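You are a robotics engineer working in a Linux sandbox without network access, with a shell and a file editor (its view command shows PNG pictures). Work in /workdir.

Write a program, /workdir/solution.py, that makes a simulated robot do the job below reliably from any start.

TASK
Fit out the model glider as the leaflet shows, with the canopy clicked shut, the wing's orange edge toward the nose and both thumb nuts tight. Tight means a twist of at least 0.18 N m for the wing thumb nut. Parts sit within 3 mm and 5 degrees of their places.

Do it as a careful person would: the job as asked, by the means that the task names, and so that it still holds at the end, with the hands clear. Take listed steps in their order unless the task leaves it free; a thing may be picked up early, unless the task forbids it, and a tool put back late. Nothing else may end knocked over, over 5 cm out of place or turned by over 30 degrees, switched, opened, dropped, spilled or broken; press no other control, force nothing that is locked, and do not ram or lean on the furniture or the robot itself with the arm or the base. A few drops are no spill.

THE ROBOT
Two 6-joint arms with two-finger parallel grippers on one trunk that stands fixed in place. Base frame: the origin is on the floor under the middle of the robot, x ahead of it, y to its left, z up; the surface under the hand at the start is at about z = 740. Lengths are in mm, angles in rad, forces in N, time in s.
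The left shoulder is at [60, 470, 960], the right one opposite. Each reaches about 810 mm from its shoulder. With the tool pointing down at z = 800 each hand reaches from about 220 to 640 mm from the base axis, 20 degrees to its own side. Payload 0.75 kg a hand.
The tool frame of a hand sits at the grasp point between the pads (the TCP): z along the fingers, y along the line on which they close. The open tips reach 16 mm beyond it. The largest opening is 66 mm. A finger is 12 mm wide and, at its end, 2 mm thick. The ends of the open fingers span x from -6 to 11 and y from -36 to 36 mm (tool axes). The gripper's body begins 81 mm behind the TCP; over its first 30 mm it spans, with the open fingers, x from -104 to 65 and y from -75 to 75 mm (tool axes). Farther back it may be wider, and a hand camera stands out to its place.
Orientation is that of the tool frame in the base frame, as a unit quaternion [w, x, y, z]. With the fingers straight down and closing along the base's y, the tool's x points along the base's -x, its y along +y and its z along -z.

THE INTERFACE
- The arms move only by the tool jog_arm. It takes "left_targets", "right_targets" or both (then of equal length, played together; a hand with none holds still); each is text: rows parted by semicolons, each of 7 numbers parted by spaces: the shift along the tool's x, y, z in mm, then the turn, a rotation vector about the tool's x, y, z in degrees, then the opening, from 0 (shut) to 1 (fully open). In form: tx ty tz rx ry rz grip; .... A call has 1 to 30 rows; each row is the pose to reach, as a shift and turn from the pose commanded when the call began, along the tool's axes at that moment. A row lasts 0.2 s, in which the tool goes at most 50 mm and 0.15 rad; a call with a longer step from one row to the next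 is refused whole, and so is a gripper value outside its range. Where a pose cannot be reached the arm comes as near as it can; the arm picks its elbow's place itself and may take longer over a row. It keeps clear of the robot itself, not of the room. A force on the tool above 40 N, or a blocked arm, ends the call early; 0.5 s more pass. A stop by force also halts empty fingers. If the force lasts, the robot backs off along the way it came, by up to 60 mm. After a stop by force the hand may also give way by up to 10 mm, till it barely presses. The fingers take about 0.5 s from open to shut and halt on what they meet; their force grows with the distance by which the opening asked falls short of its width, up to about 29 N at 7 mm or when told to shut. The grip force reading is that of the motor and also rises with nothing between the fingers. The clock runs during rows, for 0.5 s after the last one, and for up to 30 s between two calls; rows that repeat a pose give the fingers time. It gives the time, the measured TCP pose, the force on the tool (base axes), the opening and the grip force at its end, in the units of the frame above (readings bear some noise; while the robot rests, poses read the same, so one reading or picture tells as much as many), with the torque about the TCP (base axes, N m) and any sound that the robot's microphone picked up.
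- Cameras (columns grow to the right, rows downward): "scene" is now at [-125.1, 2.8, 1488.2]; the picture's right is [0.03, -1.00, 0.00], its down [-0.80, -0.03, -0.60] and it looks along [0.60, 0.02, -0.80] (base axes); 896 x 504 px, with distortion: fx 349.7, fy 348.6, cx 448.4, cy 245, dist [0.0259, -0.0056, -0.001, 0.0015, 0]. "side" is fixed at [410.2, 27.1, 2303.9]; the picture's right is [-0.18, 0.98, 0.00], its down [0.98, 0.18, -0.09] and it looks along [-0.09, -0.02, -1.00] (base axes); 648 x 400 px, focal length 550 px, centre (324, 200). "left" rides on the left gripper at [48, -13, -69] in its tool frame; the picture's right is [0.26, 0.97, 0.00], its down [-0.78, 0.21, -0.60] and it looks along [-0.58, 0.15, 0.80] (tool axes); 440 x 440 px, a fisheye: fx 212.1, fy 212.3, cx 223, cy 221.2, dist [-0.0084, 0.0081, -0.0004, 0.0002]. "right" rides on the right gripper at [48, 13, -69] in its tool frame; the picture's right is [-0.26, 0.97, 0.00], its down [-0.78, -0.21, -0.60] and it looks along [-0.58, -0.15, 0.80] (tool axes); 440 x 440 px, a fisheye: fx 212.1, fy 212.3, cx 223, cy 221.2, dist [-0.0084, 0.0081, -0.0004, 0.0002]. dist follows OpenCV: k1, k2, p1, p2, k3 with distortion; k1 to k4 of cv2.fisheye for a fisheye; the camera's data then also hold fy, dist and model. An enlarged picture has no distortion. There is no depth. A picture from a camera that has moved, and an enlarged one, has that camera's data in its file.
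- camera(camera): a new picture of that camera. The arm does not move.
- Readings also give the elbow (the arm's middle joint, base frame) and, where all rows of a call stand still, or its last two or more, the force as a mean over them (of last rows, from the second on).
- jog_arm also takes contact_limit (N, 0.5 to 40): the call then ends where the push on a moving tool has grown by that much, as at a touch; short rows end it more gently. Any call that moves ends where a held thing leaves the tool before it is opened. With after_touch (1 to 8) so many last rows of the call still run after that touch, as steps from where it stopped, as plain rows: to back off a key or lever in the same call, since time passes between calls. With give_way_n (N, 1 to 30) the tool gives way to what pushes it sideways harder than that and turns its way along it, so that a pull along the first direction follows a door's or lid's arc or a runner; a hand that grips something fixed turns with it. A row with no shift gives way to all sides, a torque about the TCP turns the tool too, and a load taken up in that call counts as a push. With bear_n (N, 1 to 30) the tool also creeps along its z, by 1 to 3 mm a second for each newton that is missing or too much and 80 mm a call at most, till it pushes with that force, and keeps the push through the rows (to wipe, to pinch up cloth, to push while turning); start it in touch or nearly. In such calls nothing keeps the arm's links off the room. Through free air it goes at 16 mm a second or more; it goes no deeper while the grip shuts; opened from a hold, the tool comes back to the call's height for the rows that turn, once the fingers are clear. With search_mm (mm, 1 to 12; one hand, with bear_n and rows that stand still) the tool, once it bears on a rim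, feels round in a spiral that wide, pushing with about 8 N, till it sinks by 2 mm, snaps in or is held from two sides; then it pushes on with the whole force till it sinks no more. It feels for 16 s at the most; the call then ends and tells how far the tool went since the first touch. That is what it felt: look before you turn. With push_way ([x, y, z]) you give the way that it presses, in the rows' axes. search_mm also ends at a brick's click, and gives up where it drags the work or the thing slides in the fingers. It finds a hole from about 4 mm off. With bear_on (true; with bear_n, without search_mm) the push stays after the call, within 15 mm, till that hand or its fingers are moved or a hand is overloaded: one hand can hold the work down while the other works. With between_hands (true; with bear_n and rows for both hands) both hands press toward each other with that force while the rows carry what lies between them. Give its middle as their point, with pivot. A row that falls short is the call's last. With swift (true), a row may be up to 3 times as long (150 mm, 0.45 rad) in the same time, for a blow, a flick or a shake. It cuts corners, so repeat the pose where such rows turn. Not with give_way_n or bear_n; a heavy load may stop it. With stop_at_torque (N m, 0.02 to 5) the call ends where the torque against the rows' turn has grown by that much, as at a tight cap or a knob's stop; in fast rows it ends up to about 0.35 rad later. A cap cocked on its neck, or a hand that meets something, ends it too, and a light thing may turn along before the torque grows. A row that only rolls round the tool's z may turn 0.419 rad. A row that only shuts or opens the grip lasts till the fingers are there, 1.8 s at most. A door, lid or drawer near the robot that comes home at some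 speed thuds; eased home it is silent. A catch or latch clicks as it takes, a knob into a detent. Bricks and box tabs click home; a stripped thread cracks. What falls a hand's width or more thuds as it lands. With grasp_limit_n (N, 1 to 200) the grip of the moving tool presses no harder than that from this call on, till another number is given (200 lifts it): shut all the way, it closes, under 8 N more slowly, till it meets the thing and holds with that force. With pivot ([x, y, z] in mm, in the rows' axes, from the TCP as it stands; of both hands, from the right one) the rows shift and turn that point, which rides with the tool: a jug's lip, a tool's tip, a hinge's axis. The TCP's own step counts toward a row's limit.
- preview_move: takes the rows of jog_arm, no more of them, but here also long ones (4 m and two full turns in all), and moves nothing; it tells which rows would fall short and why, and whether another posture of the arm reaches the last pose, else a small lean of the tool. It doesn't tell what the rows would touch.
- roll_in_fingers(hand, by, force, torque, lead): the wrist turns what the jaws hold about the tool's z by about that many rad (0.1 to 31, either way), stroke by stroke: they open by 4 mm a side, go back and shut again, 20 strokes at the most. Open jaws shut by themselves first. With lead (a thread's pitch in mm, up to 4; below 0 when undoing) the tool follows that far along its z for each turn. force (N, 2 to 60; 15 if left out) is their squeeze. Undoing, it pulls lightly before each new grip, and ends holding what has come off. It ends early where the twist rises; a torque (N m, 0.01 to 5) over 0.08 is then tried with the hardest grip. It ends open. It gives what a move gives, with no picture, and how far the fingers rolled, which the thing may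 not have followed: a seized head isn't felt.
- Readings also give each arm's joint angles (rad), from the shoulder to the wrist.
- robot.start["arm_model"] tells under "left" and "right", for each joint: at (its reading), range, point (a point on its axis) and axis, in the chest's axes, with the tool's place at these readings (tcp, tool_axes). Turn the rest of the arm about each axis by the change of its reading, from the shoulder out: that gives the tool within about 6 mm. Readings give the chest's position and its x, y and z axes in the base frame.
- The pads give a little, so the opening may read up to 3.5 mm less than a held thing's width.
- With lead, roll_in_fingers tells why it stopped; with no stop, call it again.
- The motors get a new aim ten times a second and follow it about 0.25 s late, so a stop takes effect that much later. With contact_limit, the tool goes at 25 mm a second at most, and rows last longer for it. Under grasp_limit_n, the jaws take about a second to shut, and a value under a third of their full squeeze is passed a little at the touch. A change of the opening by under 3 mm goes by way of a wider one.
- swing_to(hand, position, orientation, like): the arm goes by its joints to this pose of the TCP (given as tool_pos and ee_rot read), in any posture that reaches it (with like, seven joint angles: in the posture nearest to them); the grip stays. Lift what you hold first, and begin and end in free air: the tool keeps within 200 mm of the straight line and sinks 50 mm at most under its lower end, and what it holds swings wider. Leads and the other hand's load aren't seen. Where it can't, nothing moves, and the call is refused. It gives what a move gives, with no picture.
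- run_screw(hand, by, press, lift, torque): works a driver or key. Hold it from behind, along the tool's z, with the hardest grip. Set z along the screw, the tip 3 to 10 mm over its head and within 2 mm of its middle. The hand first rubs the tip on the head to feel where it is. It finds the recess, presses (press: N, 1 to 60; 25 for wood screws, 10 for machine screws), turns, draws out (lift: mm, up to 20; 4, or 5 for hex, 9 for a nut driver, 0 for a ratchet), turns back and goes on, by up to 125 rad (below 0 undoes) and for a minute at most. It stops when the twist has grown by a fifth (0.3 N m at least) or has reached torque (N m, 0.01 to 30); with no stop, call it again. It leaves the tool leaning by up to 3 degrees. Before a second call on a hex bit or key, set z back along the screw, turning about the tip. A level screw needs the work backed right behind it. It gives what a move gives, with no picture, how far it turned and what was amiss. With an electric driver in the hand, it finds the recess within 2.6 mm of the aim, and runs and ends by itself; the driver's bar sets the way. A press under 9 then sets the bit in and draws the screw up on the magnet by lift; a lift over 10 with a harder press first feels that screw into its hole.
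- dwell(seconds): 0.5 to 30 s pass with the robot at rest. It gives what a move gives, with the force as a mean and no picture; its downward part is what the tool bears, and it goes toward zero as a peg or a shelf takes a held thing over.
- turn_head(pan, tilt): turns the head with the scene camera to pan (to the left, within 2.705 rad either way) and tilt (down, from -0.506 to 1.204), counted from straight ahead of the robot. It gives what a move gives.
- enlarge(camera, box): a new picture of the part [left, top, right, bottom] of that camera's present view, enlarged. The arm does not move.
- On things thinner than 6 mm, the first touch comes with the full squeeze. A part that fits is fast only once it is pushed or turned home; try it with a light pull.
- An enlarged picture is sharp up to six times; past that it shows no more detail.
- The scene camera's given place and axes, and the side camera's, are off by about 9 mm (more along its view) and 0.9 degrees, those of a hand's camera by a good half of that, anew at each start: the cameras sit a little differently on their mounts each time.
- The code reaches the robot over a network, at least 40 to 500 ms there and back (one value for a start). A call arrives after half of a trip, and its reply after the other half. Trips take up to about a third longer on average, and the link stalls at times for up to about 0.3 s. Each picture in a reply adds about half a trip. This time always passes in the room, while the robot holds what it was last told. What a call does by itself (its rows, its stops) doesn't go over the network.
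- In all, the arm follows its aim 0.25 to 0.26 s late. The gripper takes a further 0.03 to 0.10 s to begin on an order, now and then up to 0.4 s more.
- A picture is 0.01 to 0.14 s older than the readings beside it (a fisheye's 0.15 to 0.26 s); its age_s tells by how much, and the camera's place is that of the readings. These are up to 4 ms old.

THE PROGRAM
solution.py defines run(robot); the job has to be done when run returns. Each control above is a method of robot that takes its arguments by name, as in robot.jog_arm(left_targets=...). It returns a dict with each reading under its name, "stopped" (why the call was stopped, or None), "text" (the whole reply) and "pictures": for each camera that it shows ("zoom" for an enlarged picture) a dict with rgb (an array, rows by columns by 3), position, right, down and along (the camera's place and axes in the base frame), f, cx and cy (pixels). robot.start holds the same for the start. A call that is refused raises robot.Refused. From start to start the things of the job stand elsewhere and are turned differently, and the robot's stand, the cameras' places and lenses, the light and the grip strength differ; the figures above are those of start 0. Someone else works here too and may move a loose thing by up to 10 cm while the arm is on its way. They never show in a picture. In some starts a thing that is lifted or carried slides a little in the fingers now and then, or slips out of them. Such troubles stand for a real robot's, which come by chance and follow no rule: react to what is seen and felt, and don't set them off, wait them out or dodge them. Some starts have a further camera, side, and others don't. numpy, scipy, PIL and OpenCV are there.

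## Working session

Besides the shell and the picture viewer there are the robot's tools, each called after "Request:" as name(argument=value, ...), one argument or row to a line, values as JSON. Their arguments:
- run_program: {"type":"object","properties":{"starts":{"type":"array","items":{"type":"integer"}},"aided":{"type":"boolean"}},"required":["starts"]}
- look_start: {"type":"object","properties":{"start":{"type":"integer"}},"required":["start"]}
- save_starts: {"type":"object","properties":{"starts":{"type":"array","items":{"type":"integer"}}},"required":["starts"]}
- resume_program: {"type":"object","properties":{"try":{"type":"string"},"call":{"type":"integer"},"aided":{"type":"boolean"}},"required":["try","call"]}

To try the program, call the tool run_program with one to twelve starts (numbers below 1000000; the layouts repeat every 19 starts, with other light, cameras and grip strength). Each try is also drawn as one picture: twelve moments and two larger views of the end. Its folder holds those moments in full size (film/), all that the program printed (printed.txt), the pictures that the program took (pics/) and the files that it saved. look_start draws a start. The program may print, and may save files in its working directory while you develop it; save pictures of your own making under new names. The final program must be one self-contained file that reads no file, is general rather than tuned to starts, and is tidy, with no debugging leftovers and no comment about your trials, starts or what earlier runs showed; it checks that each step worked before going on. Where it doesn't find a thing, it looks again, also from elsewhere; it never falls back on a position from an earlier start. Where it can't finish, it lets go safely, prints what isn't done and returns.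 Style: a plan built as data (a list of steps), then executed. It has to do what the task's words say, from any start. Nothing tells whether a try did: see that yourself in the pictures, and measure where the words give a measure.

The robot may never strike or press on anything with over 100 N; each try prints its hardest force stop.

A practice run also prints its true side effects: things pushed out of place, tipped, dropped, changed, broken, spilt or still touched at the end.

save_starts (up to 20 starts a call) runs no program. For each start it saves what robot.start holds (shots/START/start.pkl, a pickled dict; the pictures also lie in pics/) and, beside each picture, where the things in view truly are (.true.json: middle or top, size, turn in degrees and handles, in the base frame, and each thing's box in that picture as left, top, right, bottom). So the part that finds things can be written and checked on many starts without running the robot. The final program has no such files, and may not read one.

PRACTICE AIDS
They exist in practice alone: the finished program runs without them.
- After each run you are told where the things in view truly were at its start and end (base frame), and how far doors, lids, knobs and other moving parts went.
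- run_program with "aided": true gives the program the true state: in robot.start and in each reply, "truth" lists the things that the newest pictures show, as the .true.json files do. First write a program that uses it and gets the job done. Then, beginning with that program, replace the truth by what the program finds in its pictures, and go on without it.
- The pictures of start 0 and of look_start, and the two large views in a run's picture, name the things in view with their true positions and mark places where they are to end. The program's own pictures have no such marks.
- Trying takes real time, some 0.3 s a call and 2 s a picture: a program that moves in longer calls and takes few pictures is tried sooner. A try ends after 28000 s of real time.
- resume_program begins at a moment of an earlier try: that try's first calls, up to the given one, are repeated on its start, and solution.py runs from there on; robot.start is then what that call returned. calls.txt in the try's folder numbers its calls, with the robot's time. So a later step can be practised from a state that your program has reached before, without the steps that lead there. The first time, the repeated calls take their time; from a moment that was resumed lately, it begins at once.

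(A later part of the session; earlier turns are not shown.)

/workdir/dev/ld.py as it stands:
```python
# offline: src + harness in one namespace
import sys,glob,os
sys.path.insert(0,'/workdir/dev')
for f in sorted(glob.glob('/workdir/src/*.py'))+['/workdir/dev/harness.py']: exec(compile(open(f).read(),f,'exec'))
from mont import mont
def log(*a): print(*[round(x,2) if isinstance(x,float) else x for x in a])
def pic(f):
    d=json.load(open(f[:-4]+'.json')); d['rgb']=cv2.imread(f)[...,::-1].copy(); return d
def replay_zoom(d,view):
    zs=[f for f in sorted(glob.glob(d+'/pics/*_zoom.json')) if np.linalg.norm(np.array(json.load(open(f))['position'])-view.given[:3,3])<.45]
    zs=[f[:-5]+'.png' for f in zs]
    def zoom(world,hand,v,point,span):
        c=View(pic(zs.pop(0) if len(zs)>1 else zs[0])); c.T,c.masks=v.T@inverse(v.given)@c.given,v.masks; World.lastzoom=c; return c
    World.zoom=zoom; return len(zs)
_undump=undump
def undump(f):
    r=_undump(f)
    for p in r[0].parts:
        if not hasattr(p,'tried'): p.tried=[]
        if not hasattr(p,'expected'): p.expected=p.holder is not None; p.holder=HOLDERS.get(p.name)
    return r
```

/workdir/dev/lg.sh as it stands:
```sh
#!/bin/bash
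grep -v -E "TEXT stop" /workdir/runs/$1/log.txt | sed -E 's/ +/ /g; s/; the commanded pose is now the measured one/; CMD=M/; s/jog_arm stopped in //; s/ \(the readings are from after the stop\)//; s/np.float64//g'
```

View /workdir/w/t.png

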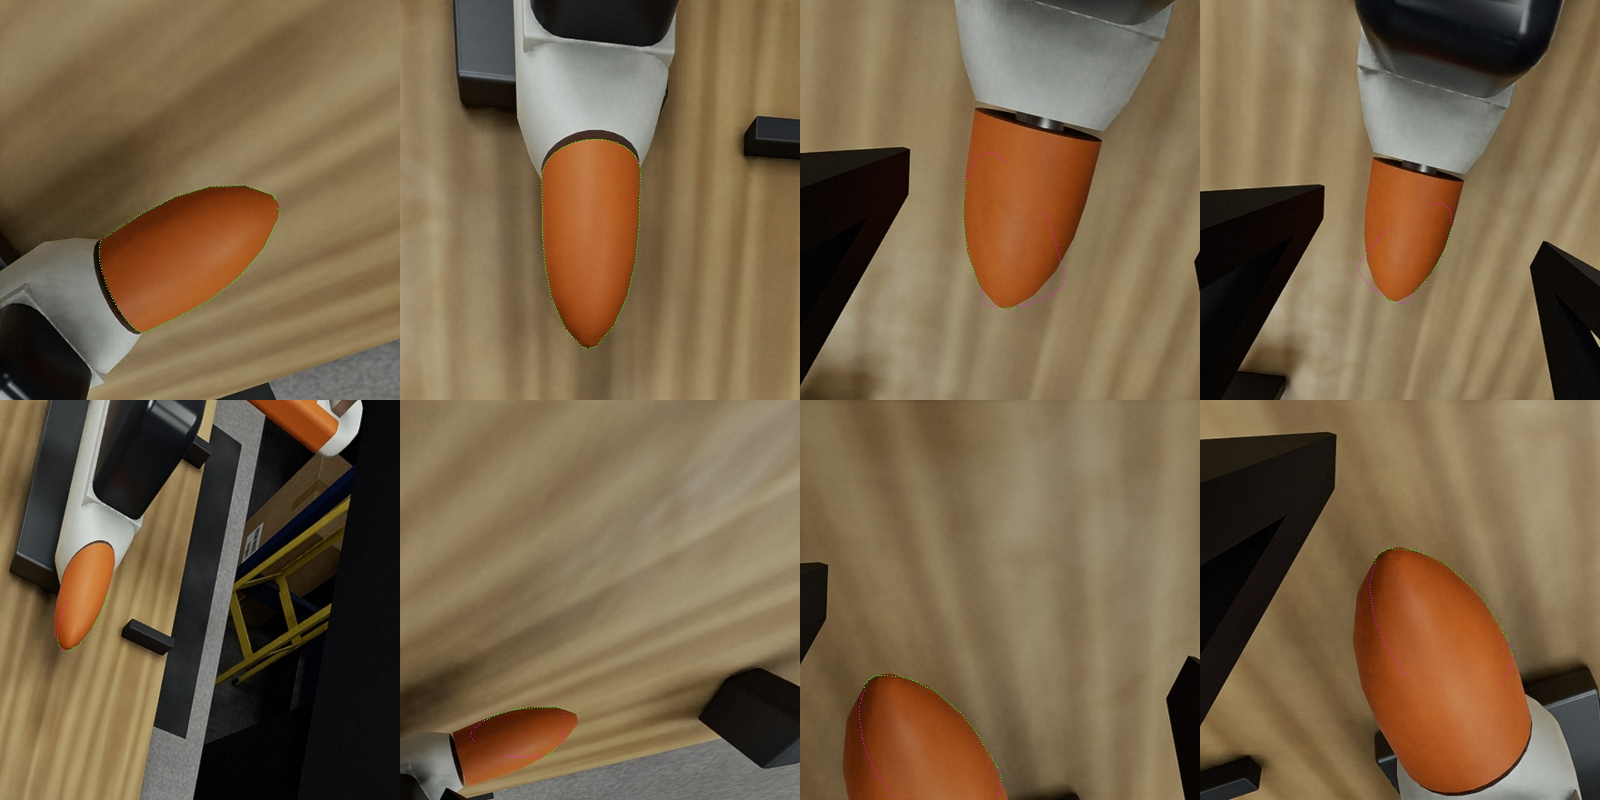

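```bash
cd /workdir && cat src/i_finding.py
```

```text
# ---------------------------------------------------------------- finding the parts

SPOTS = np.array([(x, y, 0.0) for x in (-80, 90) for y in (-410, -260, -90, 90, 260, 410)])
LEVEL = spread((5, 5, 0.4), (0.3, 0.3, 8))
LOOSE = spread(4, 10)
SURE = 0.4
METALS = "gold", "steel"
FREE_TABLE = np.array([(-215, -528), (300, 620)])


def aim_camera(world, point, distance=160.0, hand=None, unlike=()):
    """Brings a hand's camera over a point, from elsewhere than the given places. Returns the hand."""
    poses = shift(point) @ ATTITUDES @ shift(-35, 0, -distance)
    relief, options = world.relief(), []
    for candidate in [hand] if hand else [h for h in world.hands.values() if not h.holding]:
        eyes = (poses @ candidate.calibration.mount)[:, :3, 3]
        cost = working_cost(candidate, poses, FULL_GAP, relief) + 0.3 * np.abs(candidate.calibration.joints(poses) - candidate.joints).max(1)
        for place in unlike:
            cost += 3 * np.clip(1 - np.linalg.norm(eyes - place, axis=1) / (0.7 * distance + 40), 0, None)
        options.append((cost.min() + np.linalg.norm(point - apply(world.base, SHOULDER[candidate.side])) / 150, candidate, poses[cost.argmin()]))
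    cost, hand, target = min(options, key=lambda o: o[0])
    if not np.isfinite(cost):
        raise Trouble("no hand can get a view of that place")
    make_way_for(world, hand)
    travel(world, hand, target, opening=FULL_GAP, rest=1)
    return hand


class Standouts:
    """A map of how a view differs from the level surfaces that should be in it."""
    CELL = 3.0

    def __init__(self, world, view):
        foot = view.at_height(view.centre, 0.0)[0] * 0.4 + view.T[:3, 3] * 0.6
        grid = np.mgrid[-330:331:self.CELL, -330:331:self.CELL].transpose(1, 2, 0) + foot[:2]
        points = np.c_[grid.reshape(-1, 2), np.full(grid.size // 2, 6.0)]
        self.eye, self.size = view.T[:3, 3], grid.shape[:2]
        self.rays = unit(points - self.eye)
        signal = view.read(view.signal, view.project(points).reshape(grid.shape))
        expected = [Body(part.shape, part.holder) for part in world.parts if part.expected]
        hits = cast(self.eye, self.rays, world.scenery(view) + expected)
        self.points = self.eye + self.rays * hits.depth[:, None]
        beside_fingers = cv2.dilate(np.float32(self.points[:, 2] > 110).reshape(self.size), np.ones((7, 7))).ravel() > 0
        level = view.faces(points, 6) & (hits.normal[:, 2] > 0.5) & ~beside_fingers & (apply(inverse(world.base), self.points)[:, 0] > 176)
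        self.bare, self.floor = np.zeros(self.size, np.float32), np.zeros_like(signal)
        for material, trust in (("table", 1), ("wood", 1), ("mat", 1), ("grey", 0.7), ("white", 0.4)):
            surface = cv2.erode(np.float32(level & (hits.colour == COLOURS[material]).all(1)).reshape(self.size), np.ones((3, 3)))
            weight = surface
            for _ in range(4):
                mean = cv2.GaussianBlur(signal * weight[..., None], (0, 0), 12) / (cv2.GaussianBlur(weight, (0, 0), 12)[..., None] + 1e-6)
                weight = surface / (1 + ((signal - mean) ** 2).sum(2) / 15 ** 2) ** 2
            self.bare += trust * surface
            self.floor += mean * surface[..., None]
        self.change = signal - self.floor
        places = self.points[:, :2]
        self.free = level & ((places > FREE_TABLE[0]) & (places < FREE_TABLE[1])).all(1) & (surroundings(*(places - (8, 0)).T) < 0)

    def explain(self, part):
        covered = cast(self.eye, self.rays, [part]).body.reshape(self.size) == 0
        self.bare *= 1 - cv2.dilate(np.float32(covered), np.ones((7, 7)))

    def merit(self, kind):
        """How much each point of the surfaces stands out in the way that a kind of part would."""
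        weights = np.array([0.5, 1, 1], np.float32)
        change = self.change * weights
        if kind.paint in METALS:
            # Metal may have any brightness. Unlike a shadow it has sharp edges.
            near = np.float32(self.bare > 0)[..., None]
            smooth = cv2.GaussianBlur(change * near, (0, 0), 1.5) / (cv2.GaussianBlur(near, (0, 0), 1.5)[..., None] + 1e-6)
            merit = 3 * np.linalg.norm(change - smooth, axis=2)
        else:
            along = (change * unit((CHANNELS @ COLOURS[kind.paint] - self.floor) * weights)).sum(2)
            merit = np.clip(3 * along - 2 * np.linalg.norm(change, axis=2), 0, None)
        merit = np.float32(np.minimum(merit, 70) * self.bare)
        # What runs on for longer than the part is something else.
        length = int((2 * kind.radius + 45) / self.CELL)
        merit -= np.maximum(*[cv2.morphologyEx(merit, cv2.MORPH_OPEN, np.ones(line)) for line in ((1, length), (length, 1))])
        return cv2.GaussianBlur(merit, (0, 0), 0.6 * kind.girth / self.CELL).ravel() * self.free

    def places(self, kind, count, least):
        merit, places = self.merit(kind), []
        while len(places) < count and merit.max() > least:
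            places.append(self.points[merit.argmax()])
            merit[np.linalg.norm(self.points - places[-1], axis=1) < 1.5 * kind.girth + 8] = 0
        return places


def has_paint(world, part, view, paint):
    """Whether the picture has one of the part's colours where it is believed to be."""
    eye, bodies = view.T[:3, 3], world.scenery(view, part)
    points = apply(part.T, part.kind.centre + np.concatenate([s * (part.kind.skin - part.kind.centre) for s in (0.3, 0.55, 0.8)]))
    points = points[view.faces(points)]
    hits = cast(eye, unit(points - eye), bodies)
    materials = np.array([solid.material for solid in part.shape.solids])
    own = (hits.body == len(bodies) - 1) & (materials[hits.solid % len(materials)] == paint)
    hidden = np.array([not body.mask for body in bodies[:-1]] + [False, False])[hits.body]
    if own.sum() < 3 or hidden.mean() > 0.75:
        return False
    light, *tint = view.read(view.signal, view.project(points[own])).mean(0)
    if paint in ("black", "white", "steel"):
        return np.hypot(*tint) < 0.3 * light + 18 and dict(black=light < 130, white=light > 110, steel=light > 35)[paint]
    return np.hypot(*tint) > 14 and angle_between(np.array(tint), (CHANNELS @ COLOURS[paint])[1:]) < 40 * DEG


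def convincing(world, part, view, likely):
    """Whether a fit is good enough. A sensor that mirrors the board shows few edges, but its green band gives it away."""
    return likely > SURE or likely > SURE - 0.15 and part.name == "sensor" and has_paint(world, part, view, "green")


def floors(world, points, below, *but):
    """The height of whatever lies under each point and is lower than a limit."""
    tops = np.array([solid.top(body.T, *points.T[:2]) for body in world.standing(*but) for solid in body.shape.solids])
    return np.where(tops < below, tops, -1e3).max(0, initial=-BOARD_THICKNESS)


def hovering(world, part):
    """How far the part is believed to be above what it should rest on."""
    points, middle = apply(part.T, part.shape.corners), part.middle()
    return (points[:, 2] - floors(world, 0.8 * points + 0.2 * middle, middle[2] + 6, part)).min()


def refine(world, part, view, reach):
    """Fits a loose part to a picture, lying flat if that does about as well as leaning. Returns how likely the fit is."""
    def likelihood(information, reaches):
        return world.fit_part(part, view, information, reaches) - 0.03 * np.clip(abs(hovering(world, part)) - 1.5, 0, 6)

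    scale = view.scale(part.middle())[0]
    results = [(likelihood(LOOSE, (max(reach * scale, 12), max(1.2 * scale, 6), 3)) - 0.08, part.T)]
    middle = part.middle()
    ups = np.array([S[:3, :3] @ up for S in part.kind.symmetries for up, _ in part.kind.rests]) @ part.T[:3, :3].T
    if ups[:, 2].max() > np.cos(20 * DEG):
        part.T = shift(middle) @ pose(swing_onto(ups[ups[:, 2].argmax()], Z)) @ shift(-middle) @ part.T
        sight = middle - view.T[:3, 3]
        part.T = shift(-hovering(world, part) * sight / min(sight[2], -30)) @ part.T
        results.append((likelihood(LEVEL, (max(2 * scale, 10), 6, 3)), part.T))
    likely, part.T = max(results, key=lambda r: r[0])
    middle = part.middle()[None]
    others = world.standing(part, world.board, *(world.glider()[1:] if part.name == "canopy" else []))
    taken = any(body.shape.depth_inside(apply(inverse(body.T), middle), 4) > 0 for body in others)
    return likely * has_paint(world, part, view, part.kind.paint) * (not taken)


def sort_out(world, part, view):
    """Refines a part's pose, also trying the poses that are easily mixed up with it. Returns how likely the best is."""
    for _ in range(3):
        believed, results = part.T, []
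        for number, mix_up in enumerate([np.eye(4)] + part.kind.mix_ups):
            part.T = believed @ mix_up
            likely = refine(world, part, view, 5)
            results.append((likely - 0.02 * bool(number) - part.kind.oddness(part.T), likely, part.T))
        _, likely, part.T = max(results, key=lambda r: r[0])
        if likely > 0.75 or not part.kind.differ(part.T, believed):
            break
    return likely


def guess_poses(world, part, view, place, stances, count):
    """Unlike poses in which the part's outline best matches a place in a view, with one of some directions up."""
    kind, pixel, guesses, chosen = part.kind, view.project(place), [], []
    gradients = Gradients(view, kind.grain * view.scale(place)[0])
    around = floors(world, lathe([(0, 1), (0, 14)], place, sides=6), place[2] + 15, part)
    for floor in np.unique(around.round())[-2:]:
        for up in stances:
            for yaw in kind.yaws(up, (15 if kind.radius < 40 else 7.5) * DEG):
                height = apply(kind.resting(up, yaw, 0, 0, floor), kind.centre)[2]
                part.T = kind.resting(up, yaw, *view.at_height(pixel, height)[0, :2], floor)
                score, offset = gradients.slide(Edges(view, part, [world.table, world.board, *view.masks, part], 60))
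                guesses.append((score, kind.resting(up, yaw, *view.at_height(pixel + offset, height)[0, :2], floor)))
    for _, guess in sorted(guesses, key=lambda g: -g[0]):
        if len(chosen) < count and all(kind.differ(guess, T) for T in chosen):
            chosen.append(guess)
    return chosen


def recognise(world, part, view, place):
    """Tries a part in all the ways it can lie or lean at a place in a view. Returns how likely the best is."""
    results = []
    for stances in ([up for up, _ in part.kind.rests], part.kind.leans):
        for part.T in guess_poses(world, part, view, place, stances, 4):
            results.append((refine(world, part, view, 3 * part.kind.grain), part.T))
        likely, part.T = max(results, key=lambda r: r[0])
        if not 0.12 < likely < 0.68:
            break
    return sort_out(world, part, view) if likely > SURE - 0.15 else likely


def try_holder(world, part, view):
    """Fits a part where its holder keeps it. Returns how likely it is there."""
    part.T = part.holder
    reach = np.clip(6 * view.scale(part.middle())[0], 10, 20)
    return world.fit_part(part, view, LEVEL, (reach, 6, 3)) * has_paint(world, part, view, part.kind.paint)


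def check_holders(world, view):
    """Looks for missing parts in those of the kit's holders that a view shows."""
    for part in world.parts:
        if part.T is None and part.holder is not None and view.faces(apply(part.holder, part.kind.centre), 30)[0]:
            part.expected = False
            if try_holder(world, part, view) < SURE:
                part.T = None


def closeup(world, hand, view, place, span):
    """An enlarged picture of all that lies within a span round a place; the view itself if that is too wide for one."""
    return view if view.scale(place)[0] * span > 120 else world.zoom(hand, view, place, span)


def search_view(world, hand, view, wanted, keen=False):
    """Looks for lost parts in the hand's present view; if keen, at faint hints too."""
    check_holders(world, view)
    wanted = [part for part in wanted if part.T is None and not part.expected]
    standouts, closeups, tried = Standouts(world, view) if wanted else None, [], set()

    def view_of(place, kind):
        for close in closeups:
            if close.faces(lathe([(10, kind.radius + 8)], place, sides=8)).all():
                return close
        close = closeup(world, hand, view, place, kind.radius + 30)
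        closeups.extend([close] * (close is not view))
        return close

    for part in sorted(wanted, key=lambda p: (p.kind.paint in METALS, -p.kind.radius)):
        for place in standouts.places(part.kind, 3, 10 if keen else 17 if part.kind.paint in METALS else 22):
            if (part.name, *place) not in tried:
                tried.add((part.name, *place))
                close = view_of(place, part.kind)
                if convincing(world, part, close, recognise(world, part, close, place)):
                    standouts.explain(part)
                    break
                part.T = None


def find_kit(world):
    """Finds the board, then each camera's place on its hand and each hand's place over the board."""
    robot = world.robot
    picture = robot.start["pictures"]["scene"]
    glances = [(0, 0.95), (0.25, 1.1), (-0.25, 0.8), (0, 1.2)]
    while not world.find_board(picture):
        if not glances:
            raise Trouble("the kit's board isn't in sight")
        pan, tilt = glances.pop(0)
        robot.turn_head(pan=pan, tilt=tilt)
        picture = robot.camera(camera="scene")["pictures"]["scene"]
    for hand, side in zip(world.hands.values(), (1, -1)):
        shots = []
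        for spot in ((0, side * 130, 0), (-40, side * 330, 0)):
            aim_camera(world, np.array(spot, float), 190, hand)
            shots.append((world.snap(hand), hand.joints))
        if not world.find_fingers(hand, [view for view, _ in shots]):
            raise Trouble(f"the {hand.side} hand's camera doesn't show its fingers")
        for view, joints in shots:
            hand.calibration.moved(np.abs(joints - hand.joints))
            hand.joints = joints
            check_holders(world, world.look(hand, view))
    left, right = (hand.calibration.base() for hand in world.hands.values())
    world.base = nudge(left, twist_between(left, right) / 2)
    world.glider_home = world.fuselage.T


def find_glider(world):
    """Looks at the glider from above, and searches its surroundings if it has been moved."""
    view = world.look(aim_camera(world, apply(world.fuselage.T, (0, 0, 50))))
    if (world.seen or 0) < 0.36:
        if not world.relocate(view, 105, 35):
            raise Trouble("can't find the glider")
        world.disturb(3, 2)


def look_round(world, wanted, keen):
    """Looks over the table till the wanted parts are found, at each spot from elsewhere than the last times."""
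    unvisited, here = list(range(len(SPOTS))), None
    while unvisited:
        lost = [part for part in wanted if part.T is None]
        if not lost:
            return
        here = lost[0].last_seen if here is None else here
        unvisited.sort(key=lambda k: min(np.linalg.norm(SPOTS[k] - p.last_seen) for p in lost) + 0.5 * np.linalg.norm(SPOTS[k] - here))
        number = unvisited.pop(0)
        here = SPOTS[number]
        hand = aim_camera(world, here, unlike=world.viewpoints[number][-2:])
        view = world.look(hand)
        world.viewpoints[number].append(view.T[:3, 3])
        search_view(world, hand, view, [part for part in world.parts if part.T is None], keen)


def survey(world):
    """A first look at where everything lies. Parts that it misses are searched for when they are due."""
    look_round(world, world.parts, keen=False)


def find_parts(world, wanted):
    """Makes sure that the wanted parts' places are known, going round a second time from elsewhere."""
    for keen in (False, True):
        look_round(world, wanted, keen)
    if any(part.T is None for part in wanted):
        raise Trouble("can't find the " + " or the ".join(part.name for part in wanted if part.T is None))


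def confirm(world, hand, part):
    """Measures a loose part from close by, and looks around for it if it isn't there any more."""
    view, middle = world.look(hand), part.middle()
    close = closeup(world, hand, view, middle, part.kind.radius + 18)
    results = [] if part.in_holder() else [(sort_out(world, part, close), part.T)]
    if part.holder is not None and np.linalg.norm(apply(part.holder, part.kind.centre) - middle) < 60:
        results.append((try_holder(world, part, close) + 0.04, part.T))
    if max(likely for likely, _ in results) < 0.62:
        results.append((recognise(world, part, close, middle) - 0.04, part.T))
    likely, part.T = max(results, key=lambda r: r[0])
    if convincing(world, part, close, likely):
        return True
    part.lose(middle)
    search_view(world, hand, view, [part])
    return False
```

```bash
cd /workdir && cat w/v3.py; for r in $(ls runs | grep -E '^02[12]_start' | grep -v png); do echo -n "$r slides=$(dev/lg.sh $r | grep -c slide_glider) :"; dev/lg.sh $r | grep "measure_seating nose" | sed -E 's/\[[0-9]+ ([0-9]+)\] measure_seating nose sup (\S+) out (\S+) beside (\S+) turned (\S+)/ t\1:\3/' | tr -d '\n'; echo; done
```

```text
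exec(open('/workdir/dev/ld.py').read())
import re
for run in sys.argv[1:]:
    L=open(f'runs/{run}/log.txt').read(); n0=int(re.search(r'\[(\d+) \d+\] ===== see that the canopy is still',L)[1])
    out=[]; last=-99
    for f in sorted(glob.glob(f'runs/{run}/ck/seen*.pkl')):
        n=int(f[-8:-4])
        if n<n0 or n<last+12: continue
        w,side,view,z=undump(f); p=[p for p in w.parts if p.name=='nose'][0]
        if not p.seat: continue
        e=Edges(view,p,w.scenery(view,p))
        d=np.linalg.norm(view.T[:3,3]-p.middle())
        if len(e.matches())<25 or d>300: continue
        home=p.T; axes=w.seat_pose(p.seat); res=[]
        for o in (0,4):
            p.T=shift(o*axes[:3,2])@home; s=w.fit_part(p,view,spread((.3,.3,3),(1,1,1),axes),(6,3)); res.append((s,(p.T[:3,3]-home[:3,3])@axes[:3,2]))
        s,o=max(res); last=n; out.append('%d%s:%.1f(%.2f,%d)'%(n,side[0],o,s,d))
    print(run,' '.join(out),flush=True)
021_start153 slides=1 : t372:0.1 t1531:0.6
021_start154 slides=1 : t344:0.2 t1390:0.3
021_start155 slides=2 : t420:1.1 t1573:2.1 t1578:2.0
021_start157 slides=2 : t354:0.3 t1577:1.4
021_start160 slides=2 : t304:0.3 t1402:-0.5
021_start161 slides=2 : t335:0.4 t1592:-0.1
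021_start163 slides=0 : t317:0.3 t1351:1.4
021_start165 slides=0 : t316:0.2 t1494:-0.0
021_start166 slides=2 : t422:0.3 t1768:2.6 t1772:2.7 t1871:0.3 t1878:0.8
021_start167 slides=1 : t406:0.3 t1401:1.3
021_start169 slides=2 : t316:0.2
021_start170 slides=1 : t299:0.0 t1379:0.2
022_start171 slides=0 : t382:0.3 t1529:1.5
022_start172 slides=2 : t629:0.2 t2793:2.1 t2801:1.9
022_start173 slides=0 : t493:0.5 t1590:-0.0
022_start175 slides=0 : t360:0.3 t1453:1.5 t1457:1.5
022_start177 slides=0 : t446:0.1 t1692:0.2 t1850:0.1
022_start178 slides=0 : t504:0.2 t1689:-0.1
022_start180 slides=2 : t373:0.4 t1710:-0.1
022_start181 slides=2 : t370:0.1 t1522:-0.2
022_start183 slides=0 : t449:0.4 t1705:-0.0
022_start186 slides=0 : t384:0.2 t1509:0.0
022_start187 slides=2 : t426:0.4 t1652:-0.1
022_start188 slides=0 : t444:10.6 t454:12.7 t550:0.1 t1763:0.2
```

```bash
cd /workdir && cat src/b_models.py src/e_parts.py
```

```text
# ---------------------------------------------------------------- the kit and the hands

COLOURS = dict(wood=(200, 160, 100), table=(150, 143, 136), white=(220, 215, 205), grey=(70, 70, 70),
               mat=(48, 47, 46), black=(35, 33, 32), hole=(25, 22, 20), finger=(22, 20, 18), orange=(205, 90, 30),
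               red=(170, 35, 30), blue=(55, 85, 160), green=(50, 120, 65), gold=(200, 165, 75), steel=(128, 124, 116))
FISHEYE_FIELD = 1.06
TABLE_HEIGHT = 740
BOARD_HALF = np.array([135, 430])
BOARD_THICKNESS = 12

TABLE = Shape(("table", box(-222, 500, -535, 740, -40, -BOARD_THICKNESS - 0.02)),
              ("mat", box(-195, 163, -200, 177, -20, -BOARD_THICKNESS - 0.01)))
BOARD = Shape(
    ("wood", box(-135, 135, -429.5, 429.5, -BOARD_THICKNESS, 0, 1.5)),
    *[("black", box(-128, -72, y - 5, y + 5, 0, 10, 1)) for y in (-110, 110)],
    *[("black", box(x - 5, x + 5, -295, -245, 0, 10, 1)) for x in (0, 80)],
    ("grey", box(-110, -70, -410, -310, 0, 10)),
    *[("hole", disc((-90, y, 10), 5.1)) for y in (-390, -330)],
    ("black", box(75, 105, 310, 322, 0, 50, 1.5)),
    ("steel", lathe([(322, 5.5), (344, 5.5)], (90, 0, 34), Y, 12)))

# The platform that the robot stands on, in the base frame.
PLATFORM = Shape(("grey", box(-400, 174, -600, 600, TABLE_HEIGHT, 835)))

DECK = 75
AXIS = 57.7


def below_deck(corners):
    return np.minimum(corners, (np.inf, np.inf, DECK - 0.3))


FUSELAGE = Shape(
    ("grey", box(-45, 45, -70, 110, 0, 14, 1.5)),
    ("black", box(-6, 6, -5, 50, 14, 40, 1)),
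    ("white", below_deck(lathe([(-30, 23.8), (153.5, 23.8), (172, 16.1)], (0, 0, AXIS), Y, 32))),
    ("white", below_deck(np.vstack([lathe([(-30, 23)], (0, 0, AXIS), Y), lathe([(-84, 10)], (0, 0, 63), Y)]))),
    ("white", np.vstack([lathe([(-84, 10)], (0, 0, 63), Y), lathe([(-180, 8)], (0, 0, 64), Y)])),
    ("steel", lathe([(172, 6), (195, 6), (196, 5)], (0, 0, AXIS), Y)),
    ("white", box(-21.5, 21.5, 30, 152, DECK - 8, DECK - 0.2)),
    *[("white", box(x, x + 3, 41, 148, DECK - 0.2, 82.8)) for x in (-16.5, 13.5)],
    *[("white", box(-13.5, 13.5, y, y + 3, DECK - 0.2, 82.8)) for y in (41, 73, 117, 145)],
    ("white", box(-46, 46, -34, 24, 69, DECK, 1.5)),
    *[("steel", lathe([(DECK, 3), (98, 3), (99, 2)], (x, -5, 0), sides=12)) for x in (-30, 30)],
    ("white", box(-14, 14, -178, -128, 68, DECK, 1.5)),
    *[("steel", lathe([(DECK, 2.5), (94, 2.5), (95, 1.5)], (0, y, 0), sides=12)) for y in (-165, -141)])

WING = Shape(
    ("white", slab(rounded([(-60, -28.2), (60, -28.2), (180, -12.3), (180, 28), (-180, 28), (-180, -12.3)],
                           [0, 0, 11.6, 18.8, 18.8, 11.6]), 0, 9, 2.9, 2.9)),
    ("orange", box(-157.5, 157.5, 19, 28.3, -0.3, 9.3, 2)),
    *[("orange", box(x, x + 24, -15, 21, 8, 9.2)) for x in (-132, 108)],
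    *[("hole", disc((x, 0, 9), 3.3)) for x in (-30, 30)],
    *[("hole", disc((x, 8, 9), 4.2)) for x in (-152, 152)])
TAILPLANE = Shape(
    ("white", slab(rounded(rectangle(-65, 65, -23, 23), 11.6), 0, 8, 2.4, 2.4)),
    *[("hole", disc((0, y, z), 2.6)) for y in (-12, 12) for z in (0.25, 8)])
FIN = Shape(
    ("orange", box(-6.4, 6.4, -23, 23, 0, 13.5)),
    ("orange", slab(rounded([(-23, 12.5), (23, 12.5), (-6, 75), (-30, 75)], [0, 0, 3.6, 3.6]),
                    -3.2, 3.2, 1.5, 1.5)[:, [2, 0, 1]]))
NOSE = Shape(
    ("orange", lathe([(0, 16.1), (16.4, 16.1), (26, 15.3), (36, 12.9), (45, 8.6), (51.4, 2.8)], sides=24)),
    ("hole", disc((0, 0, 0.25), 6.3)))
CANOPY = Shape(("black", slab(rounded(rectangle(-20, 20, -57, 57), 8.5), 0, 32, 0, 7)))
NUT = Shape(
    ("red", lathe([(5, 12.9), (15, 12.9)], sides=24)),
    ("red", lathe([(0, 7), (5, 7)], sides=12)),
    *[("hole", disc((0, 0, z), 3.2)) for z in (0.25, 15)])
SENSOR = Shape(
    ("steel", lathe([(0, 3), (1, 4), (8, 4)], sides=12)),
    ("steel", lathe([(8, 9.8), (20, 9.8)], sides=6)),
    ("steel", lathe([(20, 8), (29, 8), (30, 7)], sides=16)),
    ("green", lathe([(22, 8.15), (27.5, 8.15)], sides=16)),
    ("brass", lathe([(30, 3), (36, 3)], sides=12)))


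def block(material, length):
    return Shape((material, box(-13, 13, -length / 2, length / 2, 0, 24)), fillet=1.1)


# A hand's pose is that of the point midway between its fingertips, with the tool's axes.
TIP = shift(3.6, 0, 15)


def frustum(near, far):
    """Corners between two cross-sections of a finger, each as (x0, x1, y0, y1, z) in the tool frame."""
    return np.array([(x, y, s[4]) for s in (near, far) for x in s[:2] for y in s[2:4]]) - TIP[:3, 3]


FINGER = frustum((-1.3, 8.6, 0, 1.6, 16), (-20.4, 18.5, 5.2, 24, -35))
KNUCKLE = frustum((-20.5, 18.6, 5.1, 24.1, -34), (-30, 32, 6, 29, -48)), frustum((-30, 32, 6, 29, -48), (-27, 27, 7, 29, -81))
PALM = Shape(("finger", frustum((-40, -30, -130, 130, -57), (-40, -30, -130, 130, -130))))


def finger_pair(gap, *solids):
    return Shape(*[("finger", (corners + (0, gap / 2, 0)) * (1, side, 1)) for corners in solids for side in (-1, 1)])


def skin(corners, spacing):
    """Points on the surface of a solid with eight corners that are ordered like those of a frustum."""
    c = np.reshape(corners, (2, 2, 2, 3))
    counts = [int(np.linalg.norm(np.diff(c, axis=k), axis=-1).max() / spacing) + 2 for k in range(3)]
    grid = np.stack(np.meshgrid(*[np.linspace(0, 1, n) for n in counts], indexing="ij"), -1).reshape(-1, 3)
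    a, b, d = (np.c_[1 - t, t] for t in grid[((grid == 0) | (grid == 1)).any(1)].T)
    return np.einsum("ni,nj,nk,ijkc->nc", a, b, d, c)


FINGER_SKIN = skin(frustum((-1.3, 8.6, 0, 1.6, 16), (-8.8, 12.5, 2, 10.4, -4)), 5)
SHANK_SKIN = np.vstack([skin(frustum((-8.8, 12.5, 2, 10.4, -4), (-20.4, 18.5, 5.2, 24, -35)), 10),
                        skin(KNUCKLE[1], 14)])
BODY_SKIN = np.vstack([skin(frustum((-30, 30, -75, 75, -79), (-38, 38, -75, 75, -115)), 20),
                       skin(frustum((44, 67, -24, 24, -66), (44, 69, -24, 24, -92)), 20),
                       skin(frustum((-108, -68, -23, 23, -96), (-122, -40, -23, 23, -145)), 20),
                       skin(frustum((-45, 35, -35, 35, -130), (-45, 45, -40, 40, -235)), 30)])
BACKDROP = Shape(("table", box(-900, 900, -900, 900, 150, 160)))
# ---------------------------------------------------------------- parts and the ways to hold them

def spins(count):
    return np.array([turn(Z, 2 * np.pi * k / count) for k in range(count)])


def half_turns(centre):
    return np.array([np.eye(4)] + [shift(centre) @ turn(axis, np.pi) @ shift(-np.array(centre)) for axis in (X, Y, Z)])


Grasp = namedtuple("Grasp", "hand width cost")


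def fan(point, across, width, cost=0.0, tips=(0, 0, 0)):
    """Grasps that close along one line of a part, with the fingers coming from every side.

    The fingertips are off the point by tips, in the hand's axes.
    """
    first = np.cross(across, Z if abs(across[2]) < 0.5 else X)
    ways = [rotation(across * angle) @ first for angle in np.arange(0, 360, 7.5) * DEG]
    return [Grasp(pose(np.c_[np.cross(y, z), y, z], point) @ shift(tips), width, cost) for z in ways for y in (across, -across)]


class Kind:
    """A kind of part: its looks, its symmetries, the sides it can rest on and the ways to grasp it.

    The rests are directions in the part that may point up, each with the cost of setting it down so.
    The mix-ups are moves after which the part looks nearly the same. The leans are further directions
    that may point up when it leans on something.
    """

    def __init__(self, shape, paint, symmetries, rests, grasps, mix_ups=(), leans=()):
        self.shape, self.paint, self.symmetries, self.rests = shape, paint, symmetries, rests
        self.round = len(symmetries) > 12
        self.centre = (shape.corners.min(0) + shape.corners.max(0)) / 2
        self.radius = np.linalg.norm(shape.corners - self.centre, axis=1).max()
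        self.girth = min(np.ptp(shape.corners, axis=0).mean() / 2, 25)
        self.grain = min(self.radius, 45) / 14
        self.leans = [unit(np.array(up, float)) for up in leans]
        self.mix_ups = [shift(self.centre) @ T @ shift(-self.centre) for T in mix_ups]
        self.skin = shape.along_edges(np.arange(len(shape.edge_solid)), 0.0)
        self.skin = self.skin[np.unique((self.skin / 5).round(), axis=0, return_index=True)[1]]
        kept, seen = [], set()
        for grasp in grasps:
            if key(grasp.hand) not in seen and shape.depth_inside(apply(grasp.hand, BODY_SKIN), 5) <= 0:
                kept.append(grasp)
                seen.update(key(T) for T in symmetries @ grasp.hand)
        self.grasps = kept

    def yaws(self, up, step):
        """The headings that differ for the part when it rests with a direction up."""
        return np.arange(0, 6.28 / (self.symmetries[:, :3, :3] @ up @ up > 0.99).sum(), step)

    def resting(self, up, yaw, x, y, floor):
        """The pose in which the part rests on a floor with its middle over a point."""
        T = turn(Z, yaw) @ pose(swing_onto(up, Z)) @ shift(-self.centre)
        return shift(x, y, floor - apply(T, self.shape.corners)[:, 2].min()) @ T

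    def nearest(self, T, to):
        """Of the poses that look like T, the one that is turned least from another pose."""
        if self.round:
            return pose(swing_onto(to[:3, 2], T[:3, 2]) @ to[:3, :3], T[:3, 3])
        alike = T @ self.symmetries
        return alike[np.einsum("nij,ij->n", alike[:, :3, :3], to[:3, :3]).argmax()]

    def oddness(self, T):
        """A handicap for a pose in which the part hardly ever lies."""
        return 0.06 * (self.radius > 40 and self.symmetries[:, 2, 2].min() > 0 and T[2, 2] < 0.7)

    def differ(self, A, B, shift_mm=6.0, turn_deg=20.0):
        """Whether the part looks different at two poses."""
        twist = twist_between(self.nearest(A, B) @ shift(self.centre), B @ shift(self.centre))
        return np.linalg.norm(twist[:3]) > shift_mm or np.linalg.norm(twist[3:]) > turn_deg * DEG


def key(T):
    return tuple((T[:3].ravel() + 1e-4).round(2))


def block_kind(paint, length):
    centre = (0, 0, 12)
    grasps = [g for across, width in ((X, 26), (Y, length), (Z, 24)) for g in fan(centre, across, width, tips=(0, 0, -1))]
    quarters = [turn(axis, 90 * DEG) for axis in (X, Y, Z)] + [turn(unit(X + Y + Z), angle * DEG) for angle in (120, 240)]
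    mix_ups = {24: quarters[1:3], 28: quarters, 40: quarters[1:2]}[length]
    symmetries, rests = half_turns(centre), [(Z, 0), (X, 0), (Y, 0)]
    if length == 24:
        symmetries, rests = np.vstack([symmetries, symmetries @ shift(centre) @ quarters[0] @ shift(0, 0, -12)]), rests[:2]
    return Kind(block(paint, length), paint, symmetries, rests, grasps, mix_ups, [(0, 2, 5), (2, 0, 5), (5, 2, 0), (5, 0, 2)])


ONE = np.eye(4)[None]
KINDS = {
    "ballast": block_kind("gold", 24),
    "battery": block_kind("blue", 40),
    "logger": block_kind("green", 28),
    "canopy": Kind(CANOPY, "black", spins(2), [(Z, 0), (X, 1), (-Z, 1), (Y, 3)],
                   fan((0, 0, 15), X, 40) + fan((0, 18, 15), X, 40, 0.3) + fan((0, 0, 16), Z, 32, 0.5),
                   [turn(Y, angle * DEG) for angle in (90, 180, 270)] + [shift(0, 18, 0), shift(0, -18, 0)], [(0, 1, 7), (1, 0, 3)]),
    "nose": Kind(NOSE, "orange", spins(24), [(Z, 0), (X, 3)], fan((0, 0, 13), X, 32, tips=(0, 0, 2))),
    "tailplane": Kind(TAILPLANE, "white", half_turns((0, 0, 4)), [(Z, 0)],
                      fan((0, 0, 4), Y, 46, tips=(0, 0, 1.5)) + fan((20, 0, 4), Y, 46, 0.4, tips=(0, 0, 1.5))),
    "fin": Kind(FIN, "orange", ONE, [(Z, 1), (X, 0), (-X, 0)],
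                fan((0, 0, 6), X, 13) + fan((0, -8, 40), X, 6.5, 1.5) + fan((0, 0, 7), Y, 46, 1)),
    "wing": Kind(WING, "orange", ONE, [(Z, 0), (-Z, 9)],
                 [g for x in (0, -20, 20, -40, 40) for g in fan((x, 0, 4.5), Y, 56, (x / 35) ** 2, tips=(0, 0, 1.5))]),
    "nut": Kind(NUT, "red", spins(24), [(Z, 0), (-Z, 0), (X, 1.5)],
                fan((0, 0, 10), X, 25.5, tips=(0, 0, 1)) + fan((0, 0, 7.5), Z, 15, 2, tips=(0, 0, 3)), [turn(X, np.pi)], [X + Z, X - Z]),
    "sensor": Kind(SENSOR, "steel", spins(6), [(Z, 1.5), (Y, 0)],
                   fan((0, 0, 14), Y, 17, tips=(0, 0, 1)) + fan((0, 0, 15), X, 19.5, 2, tips=(0, 0, 2))
                   + fan((0, 0, 18), Z, 36, 2, tips=(0, 0, 3)) + [g for across in (X, Y) for g in fan((0, 0, 26), across, 16.3, 3, tips=(0, 0, 1.5))],
                   leans=[(0, 3, 1), (0, 3, -1), (3, 0, 1), (3, 0, -1)]),
}


# Where the kit's holders keep a part. These are the first places to look at.
HOLDERS = {"wing": shift(-100, 0, 10) @ turn(Z, 90 * DEG), "tailplane": shift(40, -270, 10),
           "fin": shift(75, -370, 0), "nose": shift(90, 322, 34) @ turn(X, -90 * DEG)}


class Part(Body):
    """One part of the kit. Its pose is None as long as it hasn't been found."""

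    def __init__(self, name, T=None):
        self.name, self.kind = name, KINDS[name]
        super().__init__(self.kind.shape, T)
        self.seat = None
        self.tried = []
        self.holder = HOLDERS.get(name)
        self.expected = name in HOLDERS
        self.last_seen = np.array([0, -330 if name in ("nut", "sensor") else 330, 0.0]) if self.holder is None else self.holder[:3, 3]

    def middle(self):
        return apply(self.T, self.kind.centre)

    def in_holder(self):
        return self.holder is not None and not self.kind.differ(self.T, self.holder)

    def lose(self, near):
        self.T, self.seat, self.last_seen = None, None, near * (1, 1, 0)


# A seat is a part's pose on the fuselage. The part slides home along its own z, over the depth. It is let go
# when it has the rest to go, or else pushed on by the overrun. The spot is where fingertips can press it
# home, in the part's frame. The props are places along the fuselage where the other hand can hold it down meanwhile.
Seat = namedtuple("Seat", "name T depth rest overrun spot props", defaults=(0, 2, None, ()))


# ---------------------------------------------------------------- clearance

def surroundings(x, y):
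    """The height to keep above at places round the board."""
    behind = x - BOARD_HALF[0]
    zones = [
        # The leaflet stands behind the board, between other people's things.
        ((behind > 70) & (np.abs(y - 28) < 270), np.minimum(1.5 * behind - 85, 270)),
        (behind > np.where(y < 0, 110, 175), 75),
        # Higher benches with tall things on them flank the table.
        ((y < -545) | (y > 745), 112),
        ((y < -635) | (y < -562) & (np.abs(x + 140) < 45), 285)]
    return np.max([np.where(zone, top, -BOARD_THICKNESS) for zone, top in zones], axis=0)


class Relief:
    """The height of everything that a hand must stay above, as maps over the kit frame."""
    CELL = 2.0
    CORNER = np.array([-560, -800])
    SIZE = np.array([500, 800])
    GROWTH = (1, 2, 6)

    def __init__(self, bodies, base):
        x, y = np.meshgrid(*[c + self.CELL * (np.arange(n) + 0.5) for c, n in zip(self.CORNER, self.SIZE)], indexing="ij")
        height = surroundings(x, y).astype(np.float32)
        ahead, left = np.moveaxis(apply(inverse(base), np.stack([x, y, 0 * x], -1))[..., :2], -1, 0)
        from_shoulder = np.hypot(ahead - SHOULDER["left"][0], np.abs(left) - SHOULDER["left"][1])
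        for region, top in ((ahead < 172, 835), (from_shoulder < 105, 850), (from_shoulder < 92, 1010)):
            height[region] = np.maximum(height[region], top + base[2, 3])
        for body in bodies:
            for solid in body.shape.solids:
                rows, columns = self.cells(apply(body.T, solid.corners))
                patch = slice(rows.min(), rows.max() + 1), slice(columns.min(), columns.max() + 1)
                height[patch] = np.maximum(height[patch], solid.top(body.T, x[patch], y[patch]))
        self.maps = [cv2.dilate(height, cv2.getStructuringElement(cv2.MORPH_ELLIPSE, (2 * n + 1,) * 2)) for n in self.GROWTH]

    def cells(self, points):
        cells = np.clip(((points[..., :2] - self.CORNER) / self.CELL).astype(int), 0, self.SIZE - 1)
        return cells[..., 0], cells[..., 1]

    def above(self, poses, points, growth):
        """For each pose, how high the lowest of the points is over the relief."""
        moved = points.astype(np.float32) @ np.swapaxes(poses[:, :3, :3], 1, 2).astype(np.float32) + poses[:, None, :3, 3].astype(np.float32)
        return (moved[..., 2] - self.maps[growth][self.cells(moved)]).min(1)

    def clearance(self, poses, gap):
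        """Room under a hand whose fingers move between the given openings, beyond what it needs."""
        def both(points):
            return np.vstack([(points + (0, g / 2, 0)) * (1, side, 1) for g in np.ravel(gap) for side in (-1, 1)])
        return np.minimum.reduce([self.above(poses, both(FINGER_SKIN), 0),
                                  self.above(poses, both(SHANK_SKIN), 1) - 1,
                                  self.above(poses, BODY_SKIN, 2) - 4])
```

```bash
cd /workdir && for r in 021_start155 021_start166 022_start172 022_start175 022_start171 021_start163 021_start160 022_start173 022_start178 022_start181 022_start186; do echo "== $r"; dev/lg.sh $r | awk '/===== push the nose/{f=1} /===== see that the canopy/{f=0} f' | grep -E " push |push_home|press_on|heard|measure_seat|relax" | tail -9 | cut -c1-170; done
```

```text
== 021_start155
[220 346] push r 4.0 [13 -3.9 80.4] [-4.5 -5.7 20.7]
[220 346] press_on right [13 -3.9 80.4] z [-.19 .36 -.91] [-4.5 -5.7 20.7]
[233 379] push l 12.0 [17.6 208 53.9] [-4.9 4.6 0.1]
[247 397] push l 10.0 [15.3 201 54.7] [-14.1 14.3 -3.8]
[248 400] push l 10.0 [17.5 191.4 54.7] [-14.9 15.3 -4.1]
[249 402] push l 8.63 [17.9 182.9 54.8] [-15.4 16.4 -4.1]
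[250 404] push l 7.0 [20.8 181.8 54.9] [-16.1 19.5 -3]
[253 410] push_home [-0.1 -0.8 -0.4] rot [-1.4 0.1 1.7] F [-12 9.7 -4.3]
[261 420] measure_seating nose sup 0.74 out 1.1 beside 0.3 turned 2.2
== 021_start166
[214 364] push r 4.0 [13 -2.2 79.5] [1.9 0.5 14.2]
[215 366] push r 4.0 [13.5 -1.8 79.5] [-4.5 -5.7 16.2]
[216 368] push r 4.0 [14 -1.4 79.4] [-1.2 -2.5 17.3]
[216 368] press_on right [14 -1.4 79.4] z [.14 .52 -.84] [-1.2 -2.5 17.3]
[226 381] push l 4.0 [9.3 209.5 55.3] [-7.2 7.1 0.9]
[230 403] push l 12.0 [11.8 182.1 55.3] [5.9 -3.2 3.3]
[233 408] push l 7.0 [12.4 181.7 56.3] [-13.6 10.6 0.7]
[236 411] push_home [1.2 0.1 -0.4] rot [-0.1 -0.4 0.4] F [-1.3 0.5 -0.7]
[244 422] measure_seating nose sup 0.78 out 0.3 beside 0.2 turned 0.4
== 022_start172
[341 561] push r 4.0 [13.3 -6.2 78.9] [-0.5 -2.2 18]
[341 561] press_on right [13.3 -6.2 78.9] z [.06 .28 -.96] [-0.5 -2.2 18]
[371 600] push l 4.0 [11.9 205.1 57.2] [-3.4 4 -0.6]
[375 606] push l 10.0 [11.2 199.7 56.8] [-10.3 10 -0.1]
[376 608] push l 10.0 [11.7 189.6 57] [-11.4 11.1 -0.5]
[377 610] push l 5.94 [11.5 184.5 56.8] [-11.8 12.1 0]
[378 612] push l 7.0 [12.1 184.5 56.1] [-17.1 18.2 3.6]
[382 616] push_home [0.5 0.4 0.6] rot [-0.3 -0.6 0.9] F [2.4 -2.4 -1]
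[392 629] measure_seating nose sup 0.73 out 0.2 beside 0.1 turned 0.7
== 022_start175
[220 325] push r 4.0 [16.9 -1.6 79.3] [-5.2 -6.1 14.5]
[221 326] push r 4.0 [17.7 -0.7 79.2] [-5.7 -7.5 18.1]
[221 326] press_on right [17.7 -0.7 79.2] z [-.21 .37 -.91] [-5.7 -7.5 18.1]
[232 340] push l 10.0 [18.9 200.6 54.7] [-7.7 8.3 1.4]
[233 342] push l 10.0 [19.2 191.1 55.1] [-7.3 8.8 2]
[234 344] push l 4.04 [19 187.8 54.9] [-7.8 9.6 2.6]
[235 346] push l 7.0 [19.7 187.8 54.7] [-11.2 15.5 6.5]
[239 349] push_home [0.1 0.3 0.3] rot [-0.3 0.5 0.3] F [4.8 -4.4 0.6]
[248 360] measure_seating nose sup 0.72 out 0.3 beside 0.2 turned 0.5
== 022_start171
[227 334] push r 4.0 [12.6 -3.8 78.8] [-8.6 -10.2 17.6]
[227 334] press_on right [12.6 -3.8 78.8] z [-.20 .35 -.91] [-8.6 -10.2 17.6]
[244 359] push l 4.34 [11.2 188.4 56.7] [-8 9.1 0.9]
[245 360] push l 4.21 [11 188.3 56.6] [-9.2 10.8 2.4]
[246 362] push l 4.05 [11.3 186.9 56.7] [-9.8 12.9 3.7]
[247 364] push l 2.68 [12 185.5 56.6] [-10.6 13.6 5.2]
[248 366] push l 7.0 [15.1 182 56.3] [-10.1 15.6 5]
[252 370] push_home [0.4 -0.1 0.5] rot [-1.2 -0.4 1.6] F [4.5 -3.6 1.5]
[262 382] measure_seating nose sup 0.79 out 0.3 beside 0.8 turned 1.0
== 021_start163
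[219 289] push r 4.0 [11 -4.2 79.2] [-7.6 -8.3 18.7]
[219 289] press_on right [11 -4.2 79.2] z [-.20 .35 -.91] [-7.6 -8.3 18.7]
[229 300] push l 10.0 [11.7 197.1 55.4] [-7.9 9.7 2.2]
[230 302] push l 10.0 [11.9 185.9 55.8] [-8.7 10.7 2.8]
[231 303] push l 1.8 [11.8 185.3 55.9] [-8.3 11 3.3]
[232 304] push l 1.23 [12 185 55.8] [-8.7 11.9 3.7]
[233 306] push l 7.0 [11.8 185.1 55.3] [-13.5 17.5 5.9]
[236 308] push_home [1.8 0.3 0.9] rot [-0.4 0.4 0.3] F [1.2 -0.7 -0.1]
[244 317] measure_seating nose sup 0.81 out 0.3 beside 0.2 turned 0.3
== 021_start160
[207 269] push r 4.0 [16.2 1.1 79] [-3.4 -4.8 16.8]
[208 270] push r 4.0 [16.9 2.2 78.9] [-1.8 -1.9 18.5]
[208 270] press_on right [16.9 2.2 78.9] z [.01 .41 -.91] [-1.8 -1.9 18.5]
[215 278] push l 4.0 [12.6 207.8 53.9] [-5 6.7 1.1]
[221 288] push l 10.0 [9.2 191.4 56.3] [-6.1 6.1 1.2]
[222 290] push l 6.08 [9 186 56.3] [-4.8 5.9 0.8]
[223 292] push l 7.0 [9.5 184.5 55.8] [-8.6 10.9 2.6]
[226 294] push_home [-1.4 -0.2 -0.5] rot [1.6 1.2 0.5] F [0.4 -2.2 0.6]
[234 304] measure_seating nose sup 0.67 out 0.3 beside 0.2 turned 0.2
== 022_start173
[266 414] ===== push the nose onto its peg
[291 452] push r 4.0 [10.5 -4.9 79.2] [-2.9 -3.8 14.3]
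[292 454] push r 4.0 [11.2 -4.4 79.2] [-3.9 -5.3 19.2]
[292 454] press_on right [11.2 -4.4 79.2] z [-.21 .33 -.92] [-3.9 -5.3 19.2]
[306 472] push l 10.0 [11.2 194.6 55.1] [-6.9 9 0.7]
[307 474] push l 9.99 [11.5 185 55] [-7.4 10.5 1.9]
[308 476] push l 7.0 [11.7 184.8 54.7] [-11.3 17.1 6.2]
[312 480] push_home [0.5 0.1 0.2] rot [-0.4 0.2 0.3] F [3.6 -3.2 1.9]
[322 493] measure_seating nose sup 0.70 out 0.5 beside 0.3 turned 0.3
== 022_start178
[285 462] push r 4.0 [14.2 -6.6 79] [-9.3 -9.8 16.1]
[286 464] push r 4.0 [14.4 -6.2 78.9] [-7.3 -9.2 20]
[286 464] press_on right [14.4 -6.2 78.9] z [-.21 .36 -.91] [-7.3 -9.2 20]
[295 477] push l 4.0 [13.2 200.4 54.3] [-8.6 10.4 1.6]
[299 482] push l 10.0 [13.5 189.5 54] [-8.2 9.8 1]
[300 484] push l 6.44 [13.7 183.1 54.4] [-8.3 9.8 0.6]
[301 486] push l 7.0 [14.3 183.1 53.6] [-13.5 17.6 5.1]
[305 491] push_home [0.2 0.1 0.6] rot [-0.2 0.6 -0.1] F [-2.5 1.6 0]
[315 504] measure_seating nose sup 0.69 out 0.2 beside 0.2 turned 0.5
== 022_start181
[222 317] push r 4.0 [15.3 -3.4 78.9] [0.1 -2.1 17.1]
[223 319] push r 4.0 [16.2 -2.3 79.1] [0.2 -2.5 19.5]
[223 319] press_on right [16.2 -2.3 79.1] z [-.01 .43 -.90] [0.2 -2.5 19.5]
[233 332] push l 4.0 [11.4 207.3 53.5] [-7.7 8.8 4.1]
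[245 350] push l 10.0 [10.9 192.9 53.9] [-7.8 8.6 5.8]
[246 352] push l 7.63 [11.8 184.4 53.8] [-8.8 8.9 6]
[247 354] push l 7.0 [11.8 184.1 54] [-10.7 13.6 8.9]
[251 358] push_home [-0.2 0.6 0.4] rot [0.3 0.6 0.3] F [6 -3.7 2.5]
[261 370] measure_seating nose sup 0.85 out 0.1 beside 0.3 turned 0.6
== 022_start186
[237 346] push r 4.0 [13 -3.8 79] [-3.3 -4.8 15.3]
[238 348] push r 4.0 [13.9 -2.6 78.8] [-2.8 -5.3 18.9]
[238 348] press_on right [13.9 -2.6 78.8] z [-.18 .36 -.91] [-2.8 -5.3 18.9]
[246 358] push l 4.0 [11.4 208 55.9] [-9.5 11.8 4.8]
[251 364] push l 10.0 [10.9 192.3 56] [-7.3 7.7 2.4]
[252 366] push l 6.29 [10.7 186.6 56.1] [-7.9 8.3 2.8]
[253 368] push l 7.0 [11.3 186.2 55.8] [-13.7 15.4 7.8]
[257 371] push_home [-0.1 0 0.4] rot [-0.1 0.4 0.4] F [-2.8 2 1.3]
[267 384] measure_seating nose sup 0.69 out 0.2 beside 0.3 turned 0.3
```

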